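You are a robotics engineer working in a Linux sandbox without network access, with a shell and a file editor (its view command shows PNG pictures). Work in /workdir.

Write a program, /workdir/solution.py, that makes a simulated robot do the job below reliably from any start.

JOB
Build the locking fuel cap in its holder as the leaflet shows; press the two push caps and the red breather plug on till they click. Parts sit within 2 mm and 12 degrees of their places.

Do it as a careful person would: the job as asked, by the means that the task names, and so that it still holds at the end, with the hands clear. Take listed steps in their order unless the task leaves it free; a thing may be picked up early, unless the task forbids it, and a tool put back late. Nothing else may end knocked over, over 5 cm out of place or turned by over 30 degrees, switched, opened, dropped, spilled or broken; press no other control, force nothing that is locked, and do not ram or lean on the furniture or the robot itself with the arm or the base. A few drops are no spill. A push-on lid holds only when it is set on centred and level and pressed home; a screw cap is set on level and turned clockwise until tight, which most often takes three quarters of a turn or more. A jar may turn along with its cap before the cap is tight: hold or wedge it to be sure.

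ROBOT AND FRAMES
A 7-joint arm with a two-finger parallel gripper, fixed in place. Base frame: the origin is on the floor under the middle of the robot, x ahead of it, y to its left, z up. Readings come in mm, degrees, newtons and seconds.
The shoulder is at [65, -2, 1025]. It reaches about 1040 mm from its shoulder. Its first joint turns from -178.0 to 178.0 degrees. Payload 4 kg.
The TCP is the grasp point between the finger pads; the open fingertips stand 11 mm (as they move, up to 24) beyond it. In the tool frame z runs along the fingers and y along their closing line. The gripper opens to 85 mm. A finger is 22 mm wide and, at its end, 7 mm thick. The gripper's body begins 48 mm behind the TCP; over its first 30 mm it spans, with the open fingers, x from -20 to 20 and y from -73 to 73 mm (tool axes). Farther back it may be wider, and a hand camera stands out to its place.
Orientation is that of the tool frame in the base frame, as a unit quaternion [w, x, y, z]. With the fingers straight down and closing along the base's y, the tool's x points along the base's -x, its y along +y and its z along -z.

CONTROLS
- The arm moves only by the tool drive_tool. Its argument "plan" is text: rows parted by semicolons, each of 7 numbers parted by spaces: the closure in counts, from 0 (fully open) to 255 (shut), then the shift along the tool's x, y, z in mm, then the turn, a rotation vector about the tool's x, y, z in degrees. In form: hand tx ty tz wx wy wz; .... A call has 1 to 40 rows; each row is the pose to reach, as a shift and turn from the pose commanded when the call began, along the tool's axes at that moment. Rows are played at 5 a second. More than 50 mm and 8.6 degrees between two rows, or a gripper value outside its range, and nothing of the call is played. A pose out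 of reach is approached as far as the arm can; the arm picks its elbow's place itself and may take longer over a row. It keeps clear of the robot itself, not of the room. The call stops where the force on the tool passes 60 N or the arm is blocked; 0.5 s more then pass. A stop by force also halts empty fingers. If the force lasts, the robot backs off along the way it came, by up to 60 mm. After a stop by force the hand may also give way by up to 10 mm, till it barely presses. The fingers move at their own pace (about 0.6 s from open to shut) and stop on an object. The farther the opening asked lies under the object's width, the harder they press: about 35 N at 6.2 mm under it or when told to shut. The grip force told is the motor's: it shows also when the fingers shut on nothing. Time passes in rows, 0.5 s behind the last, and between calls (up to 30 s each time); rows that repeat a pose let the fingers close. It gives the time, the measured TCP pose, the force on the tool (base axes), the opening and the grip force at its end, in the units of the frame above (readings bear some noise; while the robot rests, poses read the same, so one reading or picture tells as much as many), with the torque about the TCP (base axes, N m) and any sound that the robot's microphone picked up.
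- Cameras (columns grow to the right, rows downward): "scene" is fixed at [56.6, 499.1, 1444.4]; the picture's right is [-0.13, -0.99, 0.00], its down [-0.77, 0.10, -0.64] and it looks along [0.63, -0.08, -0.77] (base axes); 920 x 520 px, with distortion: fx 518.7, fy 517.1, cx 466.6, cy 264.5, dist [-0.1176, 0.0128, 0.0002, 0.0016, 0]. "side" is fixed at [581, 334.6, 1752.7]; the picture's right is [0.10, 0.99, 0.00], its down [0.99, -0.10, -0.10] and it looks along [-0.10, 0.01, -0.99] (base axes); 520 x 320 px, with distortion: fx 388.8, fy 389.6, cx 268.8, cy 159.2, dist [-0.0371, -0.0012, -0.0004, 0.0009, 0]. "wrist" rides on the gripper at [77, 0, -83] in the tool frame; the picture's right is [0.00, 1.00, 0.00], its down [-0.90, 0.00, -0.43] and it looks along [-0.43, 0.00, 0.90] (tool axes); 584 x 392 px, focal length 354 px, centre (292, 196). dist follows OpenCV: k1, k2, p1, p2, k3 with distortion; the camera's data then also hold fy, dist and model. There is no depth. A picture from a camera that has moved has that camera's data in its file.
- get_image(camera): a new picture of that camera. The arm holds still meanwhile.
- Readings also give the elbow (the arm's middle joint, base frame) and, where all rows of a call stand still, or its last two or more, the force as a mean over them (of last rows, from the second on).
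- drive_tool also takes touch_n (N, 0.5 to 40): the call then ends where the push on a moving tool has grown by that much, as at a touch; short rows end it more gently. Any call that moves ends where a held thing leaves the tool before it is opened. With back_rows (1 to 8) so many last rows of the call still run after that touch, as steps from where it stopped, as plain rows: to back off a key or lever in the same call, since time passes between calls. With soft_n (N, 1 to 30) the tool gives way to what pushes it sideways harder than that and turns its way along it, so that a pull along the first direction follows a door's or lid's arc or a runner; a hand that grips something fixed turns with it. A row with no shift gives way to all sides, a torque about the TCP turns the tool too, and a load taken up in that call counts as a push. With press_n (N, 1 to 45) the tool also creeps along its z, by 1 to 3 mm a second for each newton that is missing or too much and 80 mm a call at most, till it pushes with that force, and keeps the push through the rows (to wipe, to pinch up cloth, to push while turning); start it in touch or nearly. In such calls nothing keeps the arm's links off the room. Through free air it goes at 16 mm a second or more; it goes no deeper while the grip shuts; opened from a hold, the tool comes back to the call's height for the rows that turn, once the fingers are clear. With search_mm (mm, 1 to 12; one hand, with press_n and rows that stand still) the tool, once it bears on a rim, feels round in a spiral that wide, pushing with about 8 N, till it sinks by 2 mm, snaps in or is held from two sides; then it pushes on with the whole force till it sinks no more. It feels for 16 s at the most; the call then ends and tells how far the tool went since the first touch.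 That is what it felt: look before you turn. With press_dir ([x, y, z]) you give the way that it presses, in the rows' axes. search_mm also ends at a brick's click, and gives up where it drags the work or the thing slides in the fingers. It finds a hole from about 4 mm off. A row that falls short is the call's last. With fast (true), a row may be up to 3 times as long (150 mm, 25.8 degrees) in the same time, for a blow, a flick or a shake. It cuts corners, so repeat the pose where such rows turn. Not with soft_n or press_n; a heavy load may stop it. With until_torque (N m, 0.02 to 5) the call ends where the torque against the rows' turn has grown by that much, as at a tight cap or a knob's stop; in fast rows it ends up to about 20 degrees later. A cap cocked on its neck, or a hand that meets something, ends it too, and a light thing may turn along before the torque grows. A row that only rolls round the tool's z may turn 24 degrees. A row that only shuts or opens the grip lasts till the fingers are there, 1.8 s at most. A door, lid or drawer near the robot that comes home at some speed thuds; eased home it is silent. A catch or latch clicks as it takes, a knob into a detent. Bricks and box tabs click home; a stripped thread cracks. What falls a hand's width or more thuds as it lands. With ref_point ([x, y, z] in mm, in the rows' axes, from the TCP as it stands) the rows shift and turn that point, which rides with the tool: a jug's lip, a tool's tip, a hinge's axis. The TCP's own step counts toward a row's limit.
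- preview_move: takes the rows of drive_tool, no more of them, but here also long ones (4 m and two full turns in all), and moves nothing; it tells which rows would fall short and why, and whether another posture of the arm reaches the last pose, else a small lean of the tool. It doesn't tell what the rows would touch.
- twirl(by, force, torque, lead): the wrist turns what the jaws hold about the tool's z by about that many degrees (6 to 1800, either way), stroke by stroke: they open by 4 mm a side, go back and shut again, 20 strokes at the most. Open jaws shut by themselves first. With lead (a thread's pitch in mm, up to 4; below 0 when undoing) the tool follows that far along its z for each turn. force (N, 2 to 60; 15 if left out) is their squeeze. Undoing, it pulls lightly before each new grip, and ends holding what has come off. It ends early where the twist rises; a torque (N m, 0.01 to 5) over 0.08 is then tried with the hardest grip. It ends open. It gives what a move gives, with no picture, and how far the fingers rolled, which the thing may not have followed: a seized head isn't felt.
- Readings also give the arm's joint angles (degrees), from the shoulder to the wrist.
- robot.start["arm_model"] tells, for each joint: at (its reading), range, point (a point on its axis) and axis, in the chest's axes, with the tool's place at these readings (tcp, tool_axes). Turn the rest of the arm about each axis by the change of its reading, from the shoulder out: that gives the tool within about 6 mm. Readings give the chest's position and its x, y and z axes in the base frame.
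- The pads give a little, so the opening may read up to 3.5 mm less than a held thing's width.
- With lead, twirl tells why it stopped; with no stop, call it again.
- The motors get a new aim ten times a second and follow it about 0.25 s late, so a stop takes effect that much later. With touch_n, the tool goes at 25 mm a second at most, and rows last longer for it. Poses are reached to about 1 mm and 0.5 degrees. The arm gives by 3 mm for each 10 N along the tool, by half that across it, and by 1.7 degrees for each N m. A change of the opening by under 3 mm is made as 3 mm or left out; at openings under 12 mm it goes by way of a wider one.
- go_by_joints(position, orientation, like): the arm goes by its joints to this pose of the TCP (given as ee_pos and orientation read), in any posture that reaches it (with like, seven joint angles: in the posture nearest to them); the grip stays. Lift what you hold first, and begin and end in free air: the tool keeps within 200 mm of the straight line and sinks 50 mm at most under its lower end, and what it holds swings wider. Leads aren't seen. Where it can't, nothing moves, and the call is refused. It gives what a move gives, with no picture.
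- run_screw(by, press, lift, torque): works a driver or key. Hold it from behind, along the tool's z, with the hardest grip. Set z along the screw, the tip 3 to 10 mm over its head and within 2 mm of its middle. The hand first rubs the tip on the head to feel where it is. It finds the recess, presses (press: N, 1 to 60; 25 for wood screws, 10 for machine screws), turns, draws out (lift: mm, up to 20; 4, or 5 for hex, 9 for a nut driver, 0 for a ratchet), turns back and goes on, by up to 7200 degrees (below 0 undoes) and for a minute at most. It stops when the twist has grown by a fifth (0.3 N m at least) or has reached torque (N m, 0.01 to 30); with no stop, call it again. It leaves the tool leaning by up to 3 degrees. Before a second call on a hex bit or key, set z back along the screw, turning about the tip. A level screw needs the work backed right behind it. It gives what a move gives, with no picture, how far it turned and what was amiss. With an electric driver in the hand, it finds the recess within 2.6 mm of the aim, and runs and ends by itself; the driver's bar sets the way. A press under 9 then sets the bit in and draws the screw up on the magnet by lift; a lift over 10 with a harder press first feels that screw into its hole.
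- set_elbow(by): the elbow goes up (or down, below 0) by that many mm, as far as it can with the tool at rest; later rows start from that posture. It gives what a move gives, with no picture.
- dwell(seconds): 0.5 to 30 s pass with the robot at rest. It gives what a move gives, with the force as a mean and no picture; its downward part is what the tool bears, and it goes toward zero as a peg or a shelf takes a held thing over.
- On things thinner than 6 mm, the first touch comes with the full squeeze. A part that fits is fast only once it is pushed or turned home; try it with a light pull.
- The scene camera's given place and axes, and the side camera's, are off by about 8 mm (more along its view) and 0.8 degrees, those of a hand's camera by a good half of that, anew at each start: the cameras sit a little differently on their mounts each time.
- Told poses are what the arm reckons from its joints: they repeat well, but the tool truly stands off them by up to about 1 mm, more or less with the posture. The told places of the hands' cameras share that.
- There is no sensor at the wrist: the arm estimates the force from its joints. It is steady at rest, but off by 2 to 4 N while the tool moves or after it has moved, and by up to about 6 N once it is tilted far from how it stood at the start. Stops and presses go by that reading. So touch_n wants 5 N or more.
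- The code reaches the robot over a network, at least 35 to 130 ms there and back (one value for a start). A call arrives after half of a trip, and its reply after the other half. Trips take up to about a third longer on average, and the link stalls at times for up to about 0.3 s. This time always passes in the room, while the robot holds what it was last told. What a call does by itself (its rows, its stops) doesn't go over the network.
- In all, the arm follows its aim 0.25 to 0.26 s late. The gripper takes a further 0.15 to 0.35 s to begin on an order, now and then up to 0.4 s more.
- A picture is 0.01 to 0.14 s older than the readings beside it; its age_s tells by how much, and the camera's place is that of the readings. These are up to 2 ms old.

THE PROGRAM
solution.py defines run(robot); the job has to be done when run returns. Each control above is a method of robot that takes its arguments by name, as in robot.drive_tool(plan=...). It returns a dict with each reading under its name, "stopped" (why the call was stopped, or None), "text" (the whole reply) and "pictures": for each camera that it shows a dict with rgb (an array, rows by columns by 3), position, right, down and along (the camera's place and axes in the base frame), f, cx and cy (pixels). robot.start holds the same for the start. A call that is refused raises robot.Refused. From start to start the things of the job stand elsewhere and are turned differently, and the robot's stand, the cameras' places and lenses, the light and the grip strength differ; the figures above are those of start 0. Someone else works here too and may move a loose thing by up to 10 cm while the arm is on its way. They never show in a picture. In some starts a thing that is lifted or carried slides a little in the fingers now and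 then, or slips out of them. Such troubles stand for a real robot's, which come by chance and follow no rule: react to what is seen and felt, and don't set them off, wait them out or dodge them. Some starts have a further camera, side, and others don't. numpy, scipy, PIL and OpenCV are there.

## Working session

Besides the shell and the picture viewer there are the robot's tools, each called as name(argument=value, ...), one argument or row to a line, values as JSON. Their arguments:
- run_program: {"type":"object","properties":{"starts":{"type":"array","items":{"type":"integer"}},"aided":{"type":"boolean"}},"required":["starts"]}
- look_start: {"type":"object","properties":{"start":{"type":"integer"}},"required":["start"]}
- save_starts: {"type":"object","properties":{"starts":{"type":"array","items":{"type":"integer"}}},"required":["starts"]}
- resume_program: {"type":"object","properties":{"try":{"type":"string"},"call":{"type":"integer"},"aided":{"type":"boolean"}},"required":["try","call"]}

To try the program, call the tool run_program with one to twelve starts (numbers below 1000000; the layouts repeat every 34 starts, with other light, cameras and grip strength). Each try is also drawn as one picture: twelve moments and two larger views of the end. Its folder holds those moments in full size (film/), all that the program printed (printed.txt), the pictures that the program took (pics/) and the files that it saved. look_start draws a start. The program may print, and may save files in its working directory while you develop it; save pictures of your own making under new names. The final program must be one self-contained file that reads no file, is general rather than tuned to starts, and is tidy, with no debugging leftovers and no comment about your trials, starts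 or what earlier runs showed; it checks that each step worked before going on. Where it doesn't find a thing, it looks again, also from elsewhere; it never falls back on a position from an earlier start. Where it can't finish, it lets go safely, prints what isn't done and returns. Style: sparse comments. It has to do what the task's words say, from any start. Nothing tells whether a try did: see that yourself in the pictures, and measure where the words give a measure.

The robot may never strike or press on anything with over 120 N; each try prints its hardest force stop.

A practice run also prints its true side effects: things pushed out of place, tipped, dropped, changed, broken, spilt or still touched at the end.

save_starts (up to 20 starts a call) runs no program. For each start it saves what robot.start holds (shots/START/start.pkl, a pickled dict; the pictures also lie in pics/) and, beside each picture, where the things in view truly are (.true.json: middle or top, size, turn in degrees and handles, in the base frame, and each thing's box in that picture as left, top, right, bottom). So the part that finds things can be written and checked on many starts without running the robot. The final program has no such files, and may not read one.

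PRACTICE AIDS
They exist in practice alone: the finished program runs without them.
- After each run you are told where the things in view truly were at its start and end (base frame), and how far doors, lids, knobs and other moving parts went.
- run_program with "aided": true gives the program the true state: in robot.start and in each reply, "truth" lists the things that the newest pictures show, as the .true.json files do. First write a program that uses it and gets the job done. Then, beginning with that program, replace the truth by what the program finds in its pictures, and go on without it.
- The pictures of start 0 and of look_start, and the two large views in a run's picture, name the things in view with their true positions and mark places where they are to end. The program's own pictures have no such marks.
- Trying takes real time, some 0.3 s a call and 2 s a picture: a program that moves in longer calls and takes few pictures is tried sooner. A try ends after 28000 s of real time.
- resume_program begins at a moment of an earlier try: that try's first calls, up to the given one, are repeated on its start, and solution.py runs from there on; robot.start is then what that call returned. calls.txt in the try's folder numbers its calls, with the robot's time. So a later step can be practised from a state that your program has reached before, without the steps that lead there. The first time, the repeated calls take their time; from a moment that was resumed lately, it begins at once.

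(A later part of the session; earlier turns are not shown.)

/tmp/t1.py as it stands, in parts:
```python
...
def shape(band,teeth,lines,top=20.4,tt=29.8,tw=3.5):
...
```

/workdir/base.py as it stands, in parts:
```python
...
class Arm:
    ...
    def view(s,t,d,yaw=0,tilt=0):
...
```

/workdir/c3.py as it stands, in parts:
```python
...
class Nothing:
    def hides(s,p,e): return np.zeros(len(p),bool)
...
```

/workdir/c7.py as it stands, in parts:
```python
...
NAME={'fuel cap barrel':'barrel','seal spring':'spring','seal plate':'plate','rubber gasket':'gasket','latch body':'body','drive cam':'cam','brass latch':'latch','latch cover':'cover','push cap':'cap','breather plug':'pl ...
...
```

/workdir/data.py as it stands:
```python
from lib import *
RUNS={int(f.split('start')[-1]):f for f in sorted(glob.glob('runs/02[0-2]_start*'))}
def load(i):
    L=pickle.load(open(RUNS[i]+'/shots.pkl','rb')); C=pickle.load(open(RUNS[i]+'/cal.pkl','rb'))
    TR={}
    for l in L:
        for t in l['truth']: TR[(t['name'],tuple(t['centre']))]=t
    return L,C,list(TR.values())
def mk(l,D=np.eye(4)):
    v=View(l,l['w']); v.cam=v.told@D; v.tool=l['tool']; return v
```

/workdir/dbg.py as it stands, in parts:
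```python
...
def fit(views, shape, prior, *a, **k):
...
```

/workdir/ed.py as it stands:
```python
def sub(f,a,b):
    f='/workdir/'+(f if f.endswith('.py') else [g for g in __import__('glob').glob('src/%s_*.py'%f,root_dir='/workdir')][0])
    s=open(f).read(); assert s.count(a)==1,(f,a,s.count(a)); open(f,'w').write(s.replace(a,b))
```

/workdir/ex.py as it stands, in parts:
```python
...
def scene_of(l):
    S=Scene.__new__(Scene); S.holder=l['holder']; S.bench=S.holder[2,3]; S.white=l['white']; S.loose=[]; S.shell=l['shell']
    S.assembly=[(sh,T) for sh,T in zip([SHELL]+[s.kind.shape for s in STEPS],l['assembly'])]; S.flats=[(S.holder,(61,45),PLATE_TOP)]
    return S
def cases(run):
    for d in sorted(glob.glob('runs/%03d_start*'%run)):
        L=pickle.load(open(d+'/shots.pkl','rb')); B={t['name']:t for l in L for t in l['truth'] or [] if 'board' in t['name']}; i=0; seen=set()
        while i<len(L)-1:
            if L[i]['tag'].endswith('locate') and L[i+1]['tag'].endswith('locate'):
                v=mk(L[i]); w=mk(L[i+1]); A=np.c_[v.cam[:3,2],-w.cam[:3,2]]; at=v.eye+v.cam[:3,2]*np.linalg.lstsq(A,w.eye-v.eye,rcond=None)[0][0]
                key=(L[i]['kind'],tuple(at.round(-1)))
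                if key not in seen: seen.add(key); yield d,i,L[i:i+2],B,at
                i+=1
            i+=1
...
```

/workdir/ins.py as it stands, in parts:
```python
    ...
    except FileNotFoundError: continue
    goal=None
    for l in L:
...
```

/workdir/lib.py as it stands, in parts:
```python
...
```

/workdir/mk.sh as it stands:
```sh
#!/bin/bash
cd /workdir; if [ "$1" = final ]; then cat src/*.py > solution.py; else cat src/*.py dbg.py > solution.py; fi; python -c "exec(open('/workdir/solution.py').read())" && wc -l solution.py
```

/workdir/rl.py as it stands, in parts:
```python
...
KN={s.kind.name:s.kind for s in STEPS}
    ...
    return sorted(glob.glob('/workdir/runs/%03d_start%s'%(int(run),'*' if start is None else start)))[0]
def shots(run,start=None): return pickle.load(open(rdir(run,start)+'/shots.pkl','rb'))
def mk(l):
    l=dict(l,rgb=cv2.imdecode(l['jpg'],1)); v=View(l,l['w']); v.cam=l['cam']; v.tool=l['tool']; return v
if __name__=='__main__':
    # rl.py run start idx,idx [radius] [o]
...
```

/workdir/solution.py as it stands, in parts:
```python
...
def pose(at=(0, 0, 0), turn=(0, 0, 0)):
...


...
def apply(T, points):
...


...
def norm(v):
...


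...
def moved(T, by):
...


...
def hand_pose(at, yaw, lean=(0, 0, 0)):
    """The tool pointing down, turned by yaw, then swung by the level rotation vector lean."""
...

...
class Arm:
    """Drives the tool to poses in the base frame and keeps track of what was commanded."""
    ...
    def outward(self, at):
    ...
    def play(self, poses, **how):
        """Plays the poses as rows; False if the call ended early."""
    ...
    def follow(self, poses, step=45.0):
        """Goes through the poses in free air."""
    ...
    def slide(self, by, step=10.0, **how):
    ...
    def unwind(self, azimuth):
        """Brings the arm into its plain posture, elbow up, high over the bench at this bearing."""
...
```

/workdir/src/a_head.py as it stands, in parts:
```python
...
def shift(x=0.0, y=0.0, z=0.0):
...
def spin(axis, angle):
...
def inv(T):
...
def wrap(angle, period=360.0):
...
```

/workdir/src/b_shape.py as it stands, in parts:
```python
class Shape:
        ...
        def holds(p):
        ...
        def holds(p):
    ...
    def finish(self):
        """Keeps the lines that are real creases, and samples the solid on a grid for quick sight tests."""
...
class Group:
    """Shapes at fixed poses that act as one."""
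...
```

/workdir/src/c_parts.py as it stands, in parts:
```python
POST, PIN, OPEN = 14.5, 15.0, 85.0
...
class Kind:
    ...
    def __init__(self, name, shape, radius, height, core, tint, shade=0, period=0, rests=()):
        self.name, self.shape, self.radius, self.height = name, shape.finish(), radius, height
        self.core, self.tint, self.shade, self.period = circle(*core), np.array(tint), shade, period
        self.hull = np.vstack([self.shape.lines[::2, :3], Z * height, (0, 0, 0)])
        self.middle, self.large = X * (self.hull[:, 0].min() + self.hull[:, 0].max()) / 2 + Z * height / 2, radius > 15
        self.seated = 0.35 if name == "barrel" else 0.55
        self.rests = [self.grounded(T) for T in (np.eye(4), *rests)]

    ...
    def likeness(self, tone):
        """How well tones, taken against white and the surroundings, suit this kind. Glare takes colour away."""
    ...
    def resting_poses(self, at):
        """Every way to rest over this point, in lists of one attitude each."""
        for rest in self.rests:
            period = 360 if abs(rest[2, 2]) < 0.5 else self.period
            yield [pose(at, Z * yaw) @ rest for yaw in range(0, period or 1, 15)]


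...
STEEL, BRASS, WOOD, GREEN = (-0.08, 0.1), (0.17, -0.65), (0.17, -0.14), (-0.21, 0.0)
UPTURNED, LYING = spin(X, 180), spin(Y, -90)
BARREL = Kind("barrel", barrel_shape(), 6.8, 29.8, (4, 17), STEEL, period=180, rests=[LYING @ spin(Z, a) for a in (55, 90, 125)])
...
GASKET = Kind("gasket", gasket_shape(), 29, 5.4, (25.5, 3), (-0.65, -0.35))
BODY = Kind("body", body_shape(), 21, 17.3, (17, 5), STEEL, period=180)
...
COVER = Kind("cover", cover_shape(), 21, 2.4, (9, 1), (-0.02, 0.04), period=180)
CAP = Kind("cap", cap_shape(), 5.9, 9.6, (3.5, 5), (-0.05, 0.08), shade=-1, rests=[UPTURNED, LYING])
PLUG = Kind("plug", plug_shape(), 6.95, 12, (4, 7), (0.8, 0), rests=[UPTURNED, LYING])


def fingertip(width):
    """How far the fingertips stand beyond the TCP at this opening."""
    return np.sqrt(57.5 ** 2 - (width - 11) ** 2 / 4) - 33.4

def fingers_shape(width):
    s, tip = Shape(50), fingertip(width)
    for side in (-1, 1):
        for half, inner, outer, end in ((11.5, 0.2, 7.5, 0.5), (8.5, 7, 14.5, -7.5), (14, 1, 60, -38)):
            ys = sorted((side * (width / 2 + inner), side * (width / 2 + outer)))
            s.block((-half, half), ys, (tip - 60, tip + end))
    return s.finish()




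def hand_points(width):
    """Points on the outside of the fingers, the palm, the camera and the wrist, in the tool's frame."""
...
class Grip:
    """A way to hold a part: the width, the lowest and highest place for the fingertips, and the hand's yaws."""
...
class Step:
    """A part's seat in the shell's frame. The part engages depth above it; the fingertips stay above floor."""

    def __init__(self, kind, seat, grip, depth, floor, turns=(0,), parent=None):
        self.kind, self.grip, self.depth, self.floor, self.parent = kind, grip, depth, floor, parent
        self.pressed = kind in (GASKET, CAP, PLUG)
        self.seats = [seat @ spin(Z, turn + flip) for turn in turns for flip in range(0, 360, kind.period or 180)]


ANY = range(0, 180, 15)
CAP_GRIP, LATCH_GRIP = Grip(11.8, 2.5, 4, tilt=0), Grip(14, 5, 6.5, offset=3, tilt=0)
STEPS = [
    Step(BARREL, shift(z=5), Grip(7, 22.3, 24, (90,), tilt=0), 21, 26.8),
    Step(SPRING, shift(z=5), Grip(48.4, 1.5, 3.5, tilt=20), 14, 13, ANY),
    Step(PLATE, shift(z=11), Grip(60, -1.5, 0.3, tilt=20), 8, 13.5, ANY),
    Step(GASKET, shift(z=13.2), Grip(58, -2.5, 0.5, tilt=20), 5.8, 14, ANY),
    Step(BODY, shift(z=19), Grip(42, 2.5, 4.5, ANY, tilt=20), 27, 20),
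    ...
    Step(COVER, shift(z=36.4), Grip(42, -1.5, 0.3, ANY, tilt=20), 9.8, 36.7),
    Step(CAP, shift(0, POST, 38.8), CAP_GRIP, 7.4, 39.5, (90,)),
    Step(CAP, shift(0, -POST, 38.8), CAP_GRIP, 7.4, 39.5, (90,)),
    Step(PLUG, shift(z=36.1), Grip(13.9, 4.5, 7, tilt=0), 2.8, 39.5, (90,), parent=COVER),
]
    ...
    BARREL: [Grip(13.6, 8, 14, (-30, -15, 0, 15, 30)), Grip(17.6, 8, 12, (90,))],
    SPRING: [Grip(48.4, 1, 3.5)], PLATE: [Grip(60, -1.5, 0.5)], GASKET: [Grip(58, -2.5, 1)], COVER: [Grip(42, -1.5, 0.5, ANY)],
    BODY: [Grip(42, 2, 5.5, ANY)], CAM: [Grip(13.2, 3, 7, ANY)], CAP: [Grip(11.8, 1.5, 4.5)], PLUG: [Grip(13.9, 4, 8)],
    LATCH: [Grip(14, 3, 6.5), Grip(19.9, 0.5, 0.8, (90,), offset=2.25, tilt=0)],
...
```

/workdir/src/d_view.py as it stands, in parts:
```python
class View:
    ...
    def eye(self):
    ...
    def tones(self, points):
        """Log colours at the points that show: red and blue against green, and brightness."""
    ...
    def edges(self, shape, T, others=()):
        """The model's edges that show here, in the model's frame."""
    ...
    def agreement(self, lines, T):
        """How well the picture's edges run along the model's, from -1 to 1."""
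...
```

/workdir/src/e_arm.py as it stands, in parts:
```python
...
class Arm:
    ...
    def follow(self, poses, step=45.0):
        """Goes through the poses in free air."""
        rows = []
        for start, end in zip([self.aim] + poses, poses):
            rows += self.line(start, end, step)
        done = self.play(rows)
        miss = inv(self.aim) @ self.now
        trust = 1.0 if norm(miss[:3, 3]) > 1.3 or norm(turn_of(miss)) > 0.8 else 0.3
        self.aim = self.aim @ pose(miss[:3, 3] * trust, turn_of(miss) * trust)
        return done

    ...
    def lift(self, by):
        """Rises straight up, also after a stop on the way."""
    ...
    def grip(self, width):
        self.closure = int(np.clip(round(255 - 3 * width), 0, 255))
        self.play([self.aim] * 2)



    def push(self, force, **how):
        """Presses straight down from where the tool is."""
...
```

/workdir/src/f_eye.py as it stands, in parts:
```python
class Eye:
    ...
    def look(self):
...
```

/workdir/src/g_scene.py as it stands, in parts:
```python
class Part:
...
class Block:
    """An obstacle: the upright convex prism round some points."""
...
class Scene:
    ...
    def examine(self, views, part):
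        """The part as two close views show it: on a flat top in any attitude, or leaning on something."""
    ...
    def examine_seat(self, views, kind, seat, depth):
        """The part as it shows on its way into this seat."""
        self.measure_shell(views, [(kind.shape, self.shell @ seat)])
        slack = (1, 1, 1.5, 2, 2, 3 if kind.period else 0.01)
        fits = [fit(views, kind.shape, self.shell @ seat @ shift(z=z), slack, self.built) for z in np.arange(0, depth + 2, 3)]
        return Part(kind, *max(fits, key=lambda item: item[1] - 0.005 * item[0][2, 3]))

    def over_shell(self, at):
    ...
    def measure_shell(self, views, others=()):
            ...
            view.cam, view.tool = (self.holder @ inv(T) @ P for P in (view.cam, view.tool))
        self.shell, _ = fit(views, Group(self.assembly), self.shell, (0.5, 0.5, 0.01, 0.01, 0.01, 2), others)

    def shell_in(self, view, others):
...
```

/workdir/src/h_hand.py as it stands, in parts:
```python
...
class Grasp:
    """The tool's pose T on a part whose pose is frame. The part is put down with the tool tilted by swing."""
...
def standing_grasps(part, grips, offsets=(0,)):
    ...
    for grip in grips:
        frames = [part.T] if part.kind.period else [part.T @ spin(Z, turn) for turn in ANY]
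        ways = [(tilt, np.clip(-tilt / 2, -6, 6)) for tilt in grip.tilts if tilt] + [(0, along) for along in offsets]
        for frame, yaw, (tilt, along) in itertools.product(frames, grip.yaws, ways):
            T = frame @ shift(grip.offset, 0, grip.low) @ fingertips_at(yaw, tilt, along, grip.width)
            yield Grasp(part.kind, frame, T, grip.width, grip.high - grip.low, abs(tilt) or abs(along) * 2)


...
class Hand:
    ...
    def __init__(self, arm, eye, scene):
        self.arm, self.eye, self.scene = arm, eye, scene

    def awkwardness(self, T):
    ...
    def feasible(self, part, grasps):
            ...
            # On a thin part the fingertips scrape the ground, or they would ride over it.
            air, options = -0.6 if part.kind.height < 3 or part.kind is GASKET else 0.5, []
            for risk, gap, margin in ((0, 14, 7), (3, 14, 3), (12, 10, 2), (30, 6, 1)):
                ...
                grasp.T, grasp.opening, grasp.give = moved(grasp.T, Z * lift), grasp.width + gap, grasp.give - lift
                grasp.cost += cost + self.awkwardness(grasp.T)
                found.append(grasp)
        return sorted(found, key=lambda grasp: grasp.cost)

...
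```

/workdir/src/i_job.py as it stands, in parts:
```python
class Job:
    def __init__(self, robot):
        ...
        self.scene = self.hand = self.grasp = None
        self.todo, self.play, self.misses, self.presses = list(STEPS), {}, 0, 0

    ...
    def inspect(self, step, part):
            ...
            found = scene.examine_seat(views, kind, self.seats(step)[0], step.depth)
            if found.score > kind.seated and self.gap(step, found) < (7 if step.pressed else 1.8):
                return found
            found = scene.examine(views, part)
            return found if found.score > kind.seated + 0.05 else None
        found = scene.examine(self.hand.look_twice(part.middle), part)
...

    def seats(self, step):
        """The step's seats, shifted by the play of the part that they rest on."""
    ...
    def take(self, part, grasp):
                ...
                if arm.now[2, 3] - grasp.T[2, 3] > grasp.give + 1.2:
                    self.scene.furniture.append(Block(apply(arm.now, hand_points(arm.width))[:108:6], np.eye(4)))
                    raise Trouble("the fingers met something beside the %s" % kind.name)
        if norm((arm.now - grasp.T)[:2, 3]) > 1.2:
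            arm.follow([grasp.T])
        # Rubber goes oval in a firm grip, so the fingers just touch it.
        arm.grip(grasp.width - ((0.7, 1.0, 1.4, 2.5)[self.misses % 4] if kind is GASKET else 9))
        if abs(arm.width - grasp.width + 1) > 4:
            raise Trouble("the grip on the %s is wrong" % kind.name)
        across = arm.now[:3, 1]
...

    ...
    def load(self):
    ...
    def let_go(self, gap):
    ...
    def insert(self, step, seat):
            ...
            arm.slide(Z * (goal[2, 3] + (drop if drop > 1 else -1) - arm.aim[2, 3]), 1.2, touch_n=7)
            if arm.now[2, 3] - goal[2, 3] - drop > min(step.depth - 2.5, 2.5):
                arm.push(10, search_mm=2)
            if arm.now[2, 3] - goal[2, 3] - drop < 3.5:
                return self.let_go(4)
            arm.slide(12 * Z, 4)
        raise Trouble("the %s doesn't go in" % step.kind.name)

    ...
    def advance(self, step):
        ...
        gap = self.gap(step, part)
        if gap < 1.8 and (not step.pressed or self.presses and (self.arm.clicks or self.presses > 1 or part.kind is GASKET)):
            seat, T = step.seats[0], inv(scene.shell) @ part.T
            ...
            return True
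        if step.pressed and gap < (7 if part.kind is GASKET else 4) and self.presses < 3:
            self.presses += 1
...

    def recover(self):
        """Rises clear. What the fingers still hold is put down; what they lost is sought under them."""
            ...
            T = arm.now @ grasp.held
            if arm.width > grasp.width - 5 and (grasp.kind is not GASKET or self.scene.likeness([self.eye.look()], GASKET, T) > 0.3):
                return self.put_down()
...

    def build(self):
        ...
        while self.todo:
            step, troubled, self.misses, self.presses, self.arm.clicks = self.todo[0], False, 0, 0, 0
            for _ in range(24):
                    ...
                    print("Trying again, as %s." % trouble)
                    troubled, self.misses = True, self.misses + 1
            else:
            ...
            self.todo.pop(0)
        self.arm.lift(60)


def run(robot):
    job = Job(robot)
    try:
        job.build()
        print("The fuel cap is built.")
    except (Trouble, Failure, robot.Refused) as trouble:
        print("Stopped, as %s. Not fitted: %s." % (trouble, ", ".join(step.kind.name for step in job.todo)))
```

```bash
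cd /workdir && sed -i 's/    goal=None$/    goal=None; cur="?"/' ins.py && python ins.py 24 25
```

```text
? 1:0.08,-0.24 0.1 -17.9 | 1:0.31,0.12 7.6 3.8 3.7 t9.7 | 17:-0.32,-0.7 t19.0 S-0.7 -17.1 | 17:0.59,0.64 6.8 2.9 -2.3 | 17:0.06,0.24 5.1 | 3:0.09,0.81 t20.1 S-1.6 -17.6 | 3:0.17,0.71 6.3 3.4 2.6 -1.1 | 3:-0.03,-0.27 3.7 | 6:0.09,0.09 -0.1 -17.5 | 6:0.25,0.09 6.7 3.3 3.5 t8.9 | 7:-0.37,0.01 -0.2 -17.5 | 7:-0.18,0.64 5.7 3.4 5.4 -1.1 | 7:0.1,0.34 3.3 2.4 -16.8 2.6 -17.1 2.4 -17.1 2.4 -17.0 2.5 -16.7 3.1 -16.8 2.5 -16.8 2.7 -16.7 2.8 -16.8 2.5 -16.8 2.2 -16.9 1.8 -16.8 | 8:0.07,-0.42 -0.3 -17.8 | 8:-0.34,0.38 6.0 2.5 3.2 0.2 | 8:-0.3,-0.04 2.3 0.5 -18.3 0.8 | 8:0.11,0.56 -0.4 10.4 P6.8 7.5 P6.6 -16.6 | 8:-0.15,0.5 -0.4 -23.8 -25.3 -21.8 | 8:0.35,-0.4 2.5 -23.7 -23.5 | 8:0.44,-0.32 t7.3 S-0.9
barrel 1:-0.15,0.14 0.0 | 17:0.58,0.05 t19.1 S-0.4 | 7:0.04,0.03 -0.2 | 8:-0.2,0.31 t18.8 S-1.6
spring 1:0.61,-0.23 6.2 | 17:-0.14,0.83 5.6 | 7:-0.82,0.07 5.8 | 8:0.23,-0.59 6.2
plate 1:-0.06,0.5 3.2 | 17:0.64,0.24 4.4 | 7:0.2,0.21 4.1 | 8:-0.38,0.32 3.4
gasket 1:-0.11,0.45 4.0 | 7:0.11,0.59 2.5
body 1:0.2,0.13 -0.1 | 17:-0.18,0.25 0.1 | 7:-0.18,-0.34 -0.3 | 8:0.,0.14 -0.7
cam 1:-0.18,0.43 2.6 | 17:-0.33,0.16 2.3 | 7:0.01,-0.22 2.5 | 8:0.02,-0.37 2.4
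latch 1:-0.58,0.73 -0.4 | 1:0.1,0.59 -0.1 | 17:0.32,-0.24 -0.2 | 17:1.14,0.52 -0.3 | 7:-0.46,-0.12 -0.6 | 7:-0.37,0.18 -0.4 | 8:-0.42,-0.3 -0.7 | 8:-0.62,-0.17 -0.8
cover 1:-0.32,-0.45 t8.6 S6.7 | 1:0.18,0.79 t6.7 S-1.4 | 17:0.65,-0.14 t9.3 S4.5 | 17:0.21,0.67 t11.0 S9.5 | 17:0.29,0.4 t10.1 S5.6 | 17:-0.21,0.43 t6.7 S-1.0 | 7:0.05,0.29 1.4 | 8:-0.45,-0.16 1.4
cap 1:0.05,0.15 1.9 | 1:-0.12,0.01 1.3 | 17:-0.17,-0.1 t5.0 S-0.1 | 17:-0.04,0.01 t4.2 S-1.1 | 17:-0.08,-0.45 t4.6 S-0.5 | 17:-0.19,0.18 3.4 S-2.2 | 17:-0.51,0.52 t4.8 S-0.6 | 17:-0.63,0.68 t4.4 S4.4 | 17:0.72,-0.6 t4.3 S-1.1 | 17:0.8,-0.35 t4.5 S-0.3 | 17:0.1,-0.03 t4.0 S-0.8 | 17:0.17,1.15 t3.4 S-1.6 | 7:-0.02,-0.29 1.8 | 7:-0.33,0.08 1.1 | 8:-0.25,0.05 1.5 | 8:-0.18,-0.18 t1.2
plug 1:0.26,0.09 1.1 S0.8 | 7:0.54,-0.27 0.9 S0.8 | 8:-0.22,-0.34 0.9 S0.6
```

```bash
cd /workdir && cat > x6.py <<'EOF'


def settle(a, T, tip, wob, tol):
    for k in range(6):
        miss = (apply(a.now, tip) - apply(T, tip)) * (1, 1, 0)
        if norm(miss) < tol: break
        a.aim = moved(a.aim, 0.6 * miss)
        at = apply(T, tip)
        a.play([pose(at, a.outward(at) * wob * (1, -1, .5, -.5, 1.5, 0)[k]) @ moved(T, -at)])
    return k


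def run(robot):
    np.set_printoptions(suppress=True, precision=2, linewidth=200)
    a = Arm(robot); a.unwind(45)
    rng = np.random.default_rng(1); R = {}
    tip = np.array([0, 0, 30.])
    for trial in range(48):
        mode = ((0, 9), (0, .4), (.12, .25))[trial % 3]
        G = hand_pose((500 + rng.uniform(-60, 30), 400 + rng.uniform(-40, 40), 850), -45 - 90 * (trial // 3 % 3))
        a.follow([moved(G, (40, -50, 40)), moved(G, 20 * Z)]); a.follow([moved(G, 6 * Z)], 6); a.follow([moved(G, 2 * Z)], 6)
        n = settle(a, moved(G, 2 * Z), tip, *mode); es = []
        for k in range(3):
            es.append(norm((apply(G, tip) - apply(a.now, tip))[:2])); a.slide(-1.4 * Z)
        R.setdefault(mode, []).append(es + [n])
    for g, es in R.items():
        es = np.array(es); print(g, 'rms', np.sqrt((es ** 2).mean(0)), 'max', es.max(0))
EOF
cat src/*.py x6.py > solution.py
```

```text
(no output)
```

run_program(
  starts=[1],
  aided=true,
)

```text
start 1: the program ran to its end; ended at 399 s after 385 calls; force stops 0; side effects: none; picture: runs/029_start1/film.png
truly, at the start (base frame, mm): fuel cap barrel middle [614.0, 470.0, 755.0], turned 45.0 degrees; seal spring middle [309.0, 576.0, 763.0], turned -65.0 degrees; seal plate middle [349.0, 489.0, 761.0], turned -65.0 degrees; rubber gasket middle [222.0, 536.0, 762.0], turned -65.0 degrees; latch body middle [426.0, 322.0, 749.0], turned -76.0 degrees; drive cam middle [492.0, 504.0, 745.0], turned 15.0 degrees; brass latch middle [632.0, 198.0, 757.0], turned -64.0 degrees; brass latch middle [650.0, 143.0, 757.0], turned -78.0 degrees; latch cover middle [675.0, 240.0, 761.0], turned -62.0 degrees; push cap middle [364.0, 304.0, 745.0], turned -98.0 degrees; push cap middle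 [670.0, 379.0, 745.0], turned 169.0 degrees; breather plug middle [630.0, 101.0, 758.0], turned 92.0 degrees; fuel cap shell middle [522.0, 395.0, 771.0], turned -45.0 degrees; ring board middle [286.0, 513.0, 751.0], turned -65.0 degrees; latch board middle [642.0, 172.0, 751.0], turned -72.0 degrees
truly, at the end (base frame, mm): fuel cap barrel middle [614.0, 470.0, 755.0], turned 45.0 degrees; seal spring middle [309.0, 576.0, 763.0], turned -65.0 degrees; seal plate middle [349.0, 489.0, 761.0], turned -65.0 degrees; rubber gasket middle [222.0, 536.0, 762.0], turned -65.0 degrees; latch body middle [426.0, 322.0, 749.0], turned -76.0 degrees; drive cam middle [492.0, 504.0, 745.0], turned 15.0 degrees; brass latch middle [632.0, 198.0, 757.0], turned -64.0 degrees; brass latch middle [650.0, 143.0, 757.0], turned -78.0 degrees; latch cover middle [675.0, 240.0, 761.0], turned -62.0 degrees; push cap middle [364.0, 304.0, 745.0], turned -98.0 degrees; push cap middle [670.0, 379.0, 745.0], turned 169.0 degrees; breather plug middle [630.0, 101.0, 758.0], turned 92.0 degrees; fuel cap shell middle [522.0, 395.0, 771.0], turned -45.0 degrees; ring board middle [286.0, 513.0, 751.0], turned -65.0 degrees; leaflet middle [649.0, 636.0, 873.0], turned -44.0 degrees; latch board middle [642.0, 172.0, 751.0], turned -72.0 degrees
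(0, 9) rms [0.44 0.41 0.44 0.  ] max [0.96 0.72 0.92 0.  ]
(0, 0.4) rms [0.47 0.43 0.37 2.46] max [1.26 1.01 0.84 5.  ]
(0.12, 0.25) rms [0.43 0.53 0.4  4.26] max [0.94 0.79 0.78 5.  ]
```

```bash
cd /workdir && ls runs/025_start8 && cat > se.py <<'EOF'
# seat test: present vs absent. se.py runs
from rl import *
from ex import scene_of
from c7 import NAME
from multiprocessing import Pool
cv2.setNumThreads(1)
def cases(run):
    for d in sorted(glob.glob('runs/%03d_start*'%run)):
        L=pickle.load(open(d+'/shots.pkl','rb')); i=0; last={}
        while i<len(L)-1:
            if L[i]['tag'].endswith('locate') and L[i+1]['tag'].endswith('locate'):
                v=mk(L[i]); w=mk(L[i+1]); A=np.c_[v.cam[:3,2],-w.cam[:3,2]]; at=v.eye+v.cam[:3,2]*np.linalg.lstsq(A,w.eye-v.eye,rcond=None)[0][0]
                if norm(at-apply(L[i]['shell'],25*Z))<8: last[len(L[i]['assembly'])-1]=i
                i+=1
            i+=1
        for n,i in last.items():
            if n+1 in last or n==11:
                yield d,i,L[i:i+2],n,L[i]['assembly']
                if n<11: yield d,i,L[i:i+2],n+1,L[last[n+1]]['assembly']
def one(c):
    d,i,ls,n,asm=c; V=[mk(l) for l in ls]; S=scene_of(dict(ls[0],assembly=asm)); st=STEPS[n]; k=st.kind
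    at=apply(S.shell@st.seats[0],k.middle)
    there=any(NAME.get(t['name'])==k.name and norm(t['centre']-at)<3.5 for l in ls for t in l['truth'])
    p=S.examine_seat(V,k,st.seats[0],st.depth)
    hid=[]
    for v in V:
        G=Group(S.built); ln=v.edges(G,np.eye(4)); ln=ln[k.shape.hides(apply(inv(p.T),ln[:,:3]),apply(inv(p.T),v.eye))]
        hid.append(v.agreement(ln,np.eye(4)))
    tn=[np.median(v.tones(apply(p.T,k.core))[1],0)[:2]-S.white for v in V]
    lk=np.mean([k.likeness(np.r_[t,k.shade]) for t in tn])
    return k.name,there,(p.score,np.mean(hid),lk,(inv(S.shell@st.seats[0])@p.T)[2,3]),d[5:],i
if __name__=='__main__':
    C=[c for r in sys.argv[1].split(',') for c in cases(int(r))]
    with Pool(2) as P: R=P.map(one,C,1)
    for k in KN:
        for there in (True,False):
            r=np.array([r[2] for r in R if r[0]==k and r[1]==there])
            if len(r): print(k,'IN ' if there else 'out',len(r),'score',r[:,0].min().round(2),r[:,0].max().round(2),'hid',r[:,1].min().round(2),r[:,1].max().round(2),'lk',r[:,2].min().round(2),r[:,2].max().round(2),'z',r[:,3].min().round(1),r[:,3].max().round(1))
EOF
python se.py 23,25
```

```text
calls.txt
film
film.png
log.txt
pics
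printed.txt
shots.pkl
solution.py
barrel IN  4 score 0.36 0.52 hid 0.05 0.16 lk 0.99 1.0 z -0.5 1.2
spring IN  4 score 0.76 0.81 hid 0.0 0.0 lk 0.66 0.89 z -1.5 0.2
spring out 4 score 0.27 0.37 hid 0.0 0.0 lk 0.6 0.85 z -1.6 -0.9
plate IN  4 score 0.92 0.94 hid 0.22 0.43 lk 1.0 1.0 z 0.1 0.4
plate out 4 score 0.41 0.48 hid 0.71 0.79 lk 0.01 0.03 z -1.7 5.1
gasket IN  2 score 0.83 0.85 hid 0.39 0.56 lk 1.0 1.0 z 0.1 0.2
gasket out 6 score 0.58 0.67 hid 0.88 0.96 lk 0.0 0.0 z -0.4 0.6
body IN  4 score 0.67 0.72 hid 0.05 0.08 lk 1.0 1.0 z 0.2 0.3
body out 4 score 0.19 0.23 hid 0.75 0.76 lk 0.96 1.0 z -0.4 0.1
cam IN  4 score 0.72 0.74 hid -0.01 0.03 lk 0.92 1.0 z 0.1 0.2
cam out 4 score 0.17 0.21 hid 0.52 0.59 lk 0.0 0.0 z -0.9 0.6
latch IN  8 score 0.64 0.78 hid -0.08 0.07 lk 1.0 1.0 z -0.0 0.4
latch out 8 score 0.09 0.16 hid 0.58 0.77 lk 0.0 0.0 z 0.0 6.5
cover IN  4 score 0.78 0.86 hid -0.0 0.05 lk 1.0 1.0 z 0.3 0.5
cover out 4 score 0.18 0.19 hid 0.67 0.72 lk 0.0 0.17 z -0.6 0.2
cap IN  6 score 0.67 0.86 hid -0.1 0.03 lk 1.0 1.0 z 0.3 1.9
cap out 7 score -0.03 0.16 hid 0.21 0.7 lk 0.99 1.0 z -1.5 3.7
plug IN  3 score 0.84 0.88 hid 0.02 0.05 lk 1.0 1.0 z 0.2 1.5
plug out 3 score 0.06 0.17 hid 0.5 0.59 lk 0.04 0.05 z 2.3 2.8
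```

```bash
cd /workdir && cat > q.py <<'EOF'
from se import *
for d in sorted(glob.glob('runs/02[345]_start*')):
    L=pickle.load(open(d+'/shots.pkl','rb')); I=[i for i,l in enumerate(L) if l['tag']=='set_up']; l0=L[I[-1]+1]
    out=[]
    for a,b in ((-4,-3),(-3,-2),(-5,-2)):
        ls=[dict(L[I[k]],holder=l0['holder'],shell=l0['shell'],white=l0['white']) for k in (a,b)]
        for l in ls: l['cam']=mk(l).told@inv(mk(l0).told)@l0['cam']
        out.append(np.array(one((d,0,ls,0,l0['assembly']))[2]))
    print(d,*out)
EOF
python q.py; python rl.py 25 1 22-25,30-33 70
```

```text
runs/023_start0 [0.34 0.47 1.   1.31] [ 0.23  0.    1.   -0.4 ] [0.36 0.   1.   0.42]
runs/024_start1 [0.23 0.   1.   0.5 ] [0.22 0.   0.99 0.21] [0.33 0.   0.99 0.7 ]
runs/024_start17 [0.27 0.   0.99 0.89] [0.26 0.   0.99 0.58] [0.35 0.   0.99 1.26]
runs/024_start3 [0.27 0.45 1.   1.31] [ 0.29  0.    0.99 -0.48] [0.37 0.   0.99 0.58]
runs/024_start6 [0.42 0.   0.98 1.02] [0.36 0.   0.99 0.48] [0.46 0.37 1.   1.39]
runs/024_start7 [0.34 0.46 1.   1.15] [ 0.26  0.    1.   -0.33] [0.29 0.41 1.   1.16]
runs/024_start8 [0.3  0.   1.   0.64] [ 0.23  0.    1.   -0.59] [0.32 0.82 1.   4.96]
runs/025_start1 [0.28 0.   1.   0.53] [ 0.25  0.    0.99 -0.27] [0.34 0.   0.99 0.69]
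runs/025_start17 [0.22 0.   1.   0.94] [ 0.21  0.    0.99 -0.12] [0.33 0.   0.99 1.03]
runs/025_start7 [0.35 0.   1.   0.2 ] [ 0.27  0.    1.   -0.55] [0.31 0.   1.   0.28]
runs/025_start8 [0.32 0.   1.   0.58] [0.31 0.   1.   0.92] [0.36 0.81 1.   4.81]
```

View /workdir/pics/a.png

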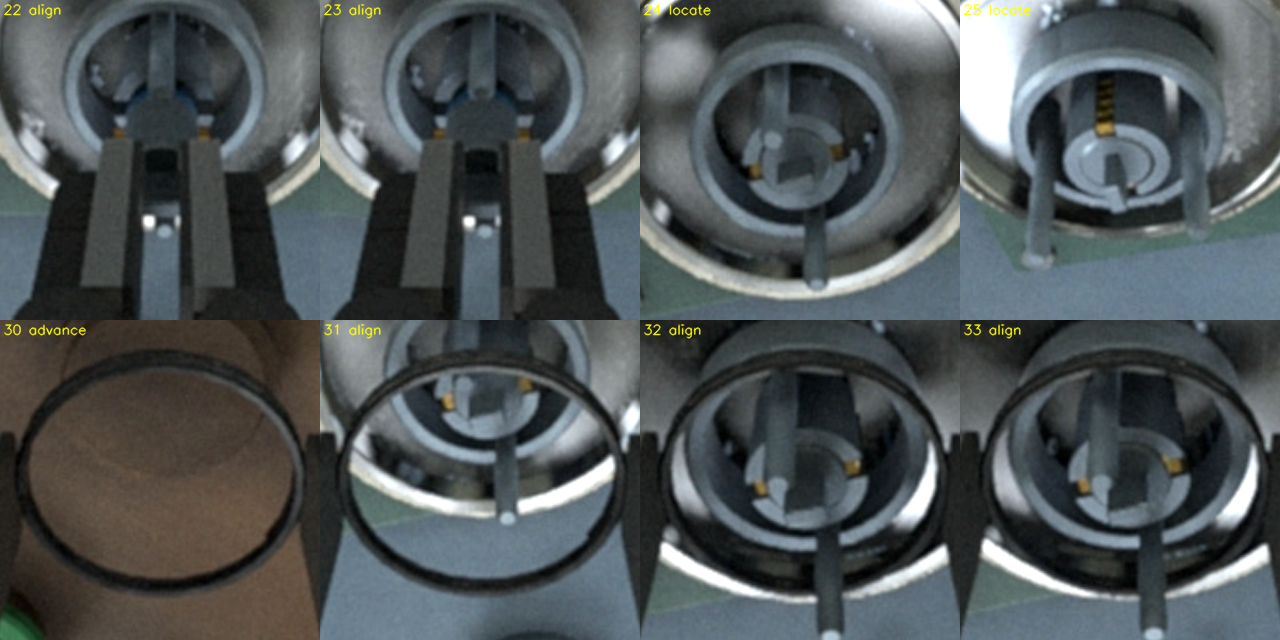

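```bash
cd /workdir; grep -h "examine_seat" runs/025_start1/log.txt | head -2 | cut -c1-150
```

```text
  74   120    examine_seat -> 0.37 d [ 0.31 -0.2  -0.5 ] tilt 0 pic 25 TRUE d[-0.4 -0.6 -0.2] yaw -45.0 tilt 0 foot 753.0
 106   164    examine_seat -> 0.77 d [ 0.49 -0.21 -1.45] tilt 1 pic 36 TRUE d[ 0.4 -0.4 -0.3] yaw -96.0 tilt 0 foot 753.0
```

```bash
cd /workdir && cat > q.py <<'EOF'
from ed import sub
# kinds
sub('c','''        self.seated = 0.35 if name == "barrel" else 0.55
''','''        self.seated, self.mark = 0.5, (self.core, self.tint) if norm(tint) > 0.5 else None
''')
sub('c','''range(0, period or 1, 15)]''','''range(0, period or 1, 3 if self.large else 15)]''')
sub('c','''rests=[UPTURNED, LYING])


def fingertip''','''rests=[UPTURNED, LYING])
# In its tower the barrel shows few edges, but its brass wafers show in the slots.
BARREL.seated = 0.25
BARREL.mark = np.array(list(itertools.product((-8.3, -7.5, 7.5, 8.3), (-0.6, 0, 0.6), [18.2]))), np.array(BRASS)


def fingertip''')
sub('c','''    return s.finish()




def hand_points''','''    return s.finish()


def hand_points''')
sub('c','''    """A part's seat in the shell's frame. The part engages depth above it; the fingertips stay above floor."""

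    def __init__(self, kind, seat, grip, depth, floor, turns=(0,), parent=None):
        self.kind, self.grip, self.depth, self.floor, self.parent = kind, grip, depth, floor, parent
        self.pressed = kind in (GASKET, CAP, PLUG)
''','''    """A part's seat in the shell's frame.

    The part engages depth above it and, till it is pressed, stands proud of it. The fingertips stay above floor.
    """

    def __init__(self, kind, seat, grip, depth, floor, turns=(0,), parent=None, proud=0):
        self.kind, self.grip, self.depth, self.floor, self.parent, self.proud = kind, grip, depth, floor, parent, proud
''')
sub('c','''    Step(GASKET, shift(z=13.2), Grip(58, -2.5, 0.5, tilt=20), 5.8, 14, ANY),''','''    Step(GASKET, shift(z=13.2), Grip(9.7, 2.3, 2.8, (90,), offset=24.2, tilt=0), 5.8, 19.4, proud=4.3),''')
sub('c','''CAP_GRIP, 7.4, 39.5, (90,)),
    Step(CAP, shift(0, -POST, 38.8), CAP_GRIP, 7.4, 39.5, (90,)),''','''CAP_GRIP, 7.4, 39.5, (90,), proud=1.4),
    Step(CAP, shift(0, -POST, 38.8), CAP_GRIP, 7.4, 39.5, (90,), proud=1.4),''')
sub('c','''(90,), parent=COVER),''','''(90,), parent=COVER, proud=1.2),''')
sub('c','''GASKET: [Grip(58, -2.5, 1)], COVER''','''COVER''')
sub('c','''    BODY: [Grip(42, 2, 5.5, ANY)],''','''    GASKET: [Grip(9.7, 2.3, 2.8, (90,), offset=24.2, tilt=20)],
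    BODY: [Grip(42, 2, 5.5, ANY)],''')
# arm
sub('e','''norm(miss[:3, 3]) > 1.3 or''','''norm(miss[:3, 3]) > 1.8 or''')
sub('e','''        self.play([self.aim] * 2)



''','''        self.play([self.aim] * 2)

''')
# scene
sub('g','''        return Part(kind, *max(fits, key=lambda item: item[1] - 0.005 * item[0][2, 3]))
''','''        T, agreement = max(fits, key=lambda item: item[1] - 0.005 * item[0][2, 3])
        return Part(kind, T, agreement * (kind.mark is None or self.colour_share(views, T, *kind.mark) > 0.15))

    def colour_share(self, views, T, points, tint):
        """The share of these points of a part that show this tint."""
        tints = np.vstack([view.tones(apply(T, points))[1][:, :2] for view in views]) - self.white
        return (tints @ tint > 0.45 * tint @ tint).sum() / max(len(tints), 1)
''')
sub('g','''        self.shell, _ = fit(views, Group(self.assembly), self.shell, (0.5, 0.5, 0.01, 0.01, 0.01, 2), others)
''','''        group = Group(self.assembly)
        seen = [(view, view.edges(group, self.shell, others)) for view in views]
        turned = max((self.shell @ spin(Z, turn) for turn in range(-20, 21, 2)),
                     key=lambda T: sum(view.agreement(lines, T) for view, lines in seen))
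        fits = [fit(views, group, T, (0.5, 0.5, 0.01, 0.01, 0.01, 2), others) for T in (self.shell, turned)]
        self.shell = fits[int(fits[1][1] > fits[0][1] + 0.01)][0]
''')
# hand
sub('h','''        frames = [part.T] if part.kind.period else [part.T @ spin(Z, turn) for turn in ANY]
''','''        turns = [0] if part.kind.period else range(0, 360 if grip.offset else 180, 15)
        frames = [part.T @ spin(Z, turn) for turn in turns]
''')
sub('h','''            yield Grasp(part.kind, frame, T, grip.width, grip.high - grip.low, abs(tilt) or abs(along) * 2)
''','''            cost = (abs(tilt) or abs(along) * 2) + abs(wrap(yaw - grip.yaws[0], 180)) / 10
            yield Grasp(part.kind, frame, T, grip.width, grip.high - grip.low, cost)
''')
sub('h','''        self.arm, self.eye, self.scene = arm, eye, scene
''','''        self.arm, self.eye, self.scene, self.failed = arm, eye, scene, []
''')
sub('h''','''-0.6 if part.kind.height < 3 or part.kind is GASKET else 0.5''','''-0.6 if part.kind.height < 3 else 0.5''')
sub('h','''                grasp.cost += cost + self.awkwardness(grasp.T)
''','''                failures = sum(norm((T - grasp.T)[:3, 3]) < 10 and abs(T[:3, 1] @ grasp.T[:3, 1]) > 0.9 for T in self.failed)
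                grasp.cost += cost + self.awkwardness(grasp.T) + 25 * failures
''')
# job
sub('i','''self.todo, self.play, self.misses, self.presses = list(STEPS), {}, 0, 0''','''self.todo, self.play, self.presses = list(STEPS), {}, 0''')
sub('i','''(7 if step.pressed else 1.8)''','''(7 if step.proud else 1.8)''')
sub('i','''            found = scene.examine(views, part)
            return found if found.score > kind.seated + 0.05 else None''','''            found = scene.examine(views, part)
            return found if found.score > kind.seated + 0.1 else None''')
sub('i','''                    self.scene.furniture.append(Block(apply(arm.now, hand_points(arm.width))[:108:6], np.eye(4)))
''','''                    self.hand.failed.append(grasp.T)
''')
sub('i','''        # Rubber goes oval in a firm grip, so the fingers just touch it.
        arm.grip(grasp.width - ((0.7, 1.0, 1.4, 2.5)[self.misses % 4] if kind is GASKET else 9))
        if abs(arm.width - grasp.width + 1) > 4:
''','''        arm.grip(grasp.width - 9)
        if abs(arm.width - grasp.width + 1) > 4:
            self.hand.failed.append(grasp.T)
''')
sub('i','''            if arm.now[2, 3] - goal[2, 3] - drop > min(step.depth - 2.5, 2.5):
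                arm.push(10, search_mm=2)
            if arm.now[2, 3] - goal[2, 3] - drop < 3.5:
                return self.let_go(4)
''','''            down = goal[2, 3] + max(drop, step.proud) + min(step.depth / 3.5, 1.5)
            for how in ({}, {"search_mm": 2}):
                if arm.now[2, 3] > down:
                    arm.push(10, **how)
            if arm.now[2, 3] < down:
                return self.let_go(4)
''')
sub('i','''(not step.pressed or''','''(not step.proud or''')
sub('i','''        if step.pressed and gap < (7 if part.kind is GASKET else 4) and self.presses < 3:''','''        if step.proud and gap < step.proud + 2.6 and self.presses < 3:''')
sub('i','''            if arm.width > grasp.width - 5 and (grasp.kind is not GASKET or self.scene.likeness([self.eye.look()], GASKET, T) > 0.3):''','''            if arm.width > grasp.width - 5:''')
sub('i','''            step, troubled, self.misses, self.presses, self.arm.clicks = self.todo[0], False, 0, 0, 0''','''            step, troubled, self.presses, self.arm.clicks = self.todo[0], False, 0, 0''')
sub('i','''                    troubled, self.misses = True, self.misses + 1''','''                    troubled = True''')
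sub('i','''        self.arm.lift(60)


def run''','''        self.arm.lift(60)

    def give_up(self):
        """Leaves nothing in the fingers and the hand clear of the work."""
        try:
            self.recover()
        except (Trouble, Failure):
            self.arm.slide(-300 * Z, 4, touch_n=7)
            self.let_go(12)
        self.arm.lift(60)


def run''')
sub('i''','''        print("Stopped, as %s. Not fitted: %s." % (trouble, ", ".join(step.kind.name for step in job.todo)))
''','''        print("Stopped, as %s. Not fitted: %s." % (trouble, ", ".join(step.kind.name for step in job.todo)))
        job.give_up()
''')
EOF
python q.py && ./mk.sh && sed -i "s/lk=np.mean(\[k.likeness(np.r_\[t,k.shade\]) for t in tn\])/lk=S.colour_share(V,p.T,*k.mark) if k.mark else 1/" se.py && python se.py 23,25 && cat > q.py <<'EOF'
from se import *
for d in sorted(glob.glob('runs/02[345]_start*')):
    L=pickle.load(open(d+'/shots.pkl','rb')); I=[i for i,l in enumerate(L) if l['tag']=='set_up']; l0=L[I[-1]+1]
    out=[]
    for a,b in ((-4,-3),(-3,-2),(-5,-2)):
        ls=[dict(L[I[k]],holder=l0['holder'],shell=l0['shell'],white=l0['white']) for k in (a,b)]
        for l in ls: l['cam']=mk(l).told@inv(mk(l0).told)@l0['cam']
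        out.append(one((d,0,ls,0,l0['assembly']))[2][2])
    print(np.array(out),end='')
EOF
python q.py; python ex.py 25 cover,body
```

```text
1625 solution.py
barrel IN  4 score 0.36 0.52 hid 0.05 0.16 lk 0.46 0.75 z -0.5 1.2
spring IN  4 score 0.76 0.81 hid 0.0 0.0 lk 1.0 1.0 z -1.5 0.2
spring out 4 score 0.27 0.37 hid 0.0 0.0 lk 1.0 1.0 z -1.6 -0.9
plate IN  4 score 0.92 0.94 hid 0.22 0.43 lk 0.88 0.88 z 0.1 0.4
plate out 4 score 0.0 0.0 hid 0.71 0.79 lk 0.0 0.0 z -1.7 5.1
gasket IN  2 score 0.83 0.85 hid 0.39 0.56 lk 0.94 0.97 z 0.1 0.2
gasket out 6 score 0.0 0.0 hid 0.88 0.96 lk 0.0 0.0 z -0.4 0.6
body IN  4 score 0.67 0.72 hid 0.05 0.08 lk 1.0 1.0 z 0.2 0.3
body out 4 score 0.19 0.23 hid 0.75 0.76 lk 1.0 1.0 z -0.4 0.1
cam IN  4 score 0.72 0.74 hid -0.01 0.03 lk 1.0 1.0 z 0.1 0.2
cam out 4 score 0.17 0.21 hid 0.52 0.59 lk 1.0 1.0 z -0.9 0.6
latch IN  8 score 0.64 0.78 hid -0.08 0.07 lk 0.88 1.0 z -0.0 0.4
latch out 8 score 0.0 0.0 hid 0.58 0.77 lk 0.0 0.09 z 0.0 6.5
cover IN  4 score 0.78 0.86 hid -0.0 0.05 lk 1.0 1.0 z 0.3 0.5
cover out 4 score 0.18 0.19 hid 0.67 0.72 lk 1.0 1.0 z -0.6 0.2
cap IN  6 score 0.67 0.86 hid -0.1 0.03 lk 1.0 1.0 z 0.3 1.9
cap out 7 score -0.03 0.16 hid 0.21 0.7 lk 1.0 1.0 z -1.5 3.7
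plug IN  3 score 0.84 0.88 hid 0.02 0.05 lk 1.0 1.0 z 0.2 1.5
plug out 3 score 0.0 0.0 hid 0.5 0.59 lk 0.0 0.0 z 2.3 2.8
[0. 0. 0.][0. 0. 0.][0. 0. 0.][0. 0. 0.][0. 0. 0.][0. 0. 0.][0. 0. 0.][0. 0. 0.][0. 0. 0.][0. 0. 0.][0. 0. 0.]025_start17 109 cover 0.84 lk 0.95 d 27.9 tilt 0/14 5s
025_start17 111 cover 0.74 lk 1.00 d 0.8 tilt 14/14 4s
025_start7 103 cover 0.61 lk 1.00 d 1.8 tilt 0/0 4s
body 8 0.56/0.70 ; cover 10 0.61/0.84 ; 
```

```bash
cd /workdir && cat > q.py <<'EOF'
from ed import sub
sub('g','''        """How well the colour at this pose suits the kind, from 0 to 1."""
        found = []
''','''        """How well the colour at this pose suits the kind, from 0 to 1; 0 where the work leaves no room for it."""
        found = []
        if self.over_shell(T[:3, 3]):
            points = apply(T, np.vstack([kind.hull[::4], kind.core])) + 1.2 * Z
            if np.any([shape.holds(apply(inv(P), points)) for shape, P in self.built], 0).mean() > 0.12:
                return 0.0
''')
EOF
python q.py && ./mk.sh && cat > q.py <<'EOF'
from ex import *
d='runs/025_start17'; L=pickle.load(open(d+'/shots.pkl','rb'))
for i in (109,111,113,115,117,126,128):
    print(one((d,i,L[i:i+2],{},apply(L[i]['shell'],38*Z)))[4])
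EOF
python q.py
```

```text
1629 solution.py
025_start17 109 cover 0.83 lk 1.00 d 0.9 tilt 15/14 4s
025_start17 111 cover 0.73 lk 1.00 d 0.8 tilt 15/14 3s
025_start17 113 cover 0.85 lk 1.00 d 1.0 tilt 15/14 3s
025_start17 115 cover 0.82 lk 1.00 d 0.9 tilt 14/14 3s
025_start17 117 cover 0.74 lk 1.00 d 1.0 tilt 15/14 3s
025_start17 126 cover 0.71 lk 1.00 d 0.9 tilt 15/14 4s
025_start17 128 cover 0.85 lk 1.00 d 0.9 tilt 15/14 3s
```

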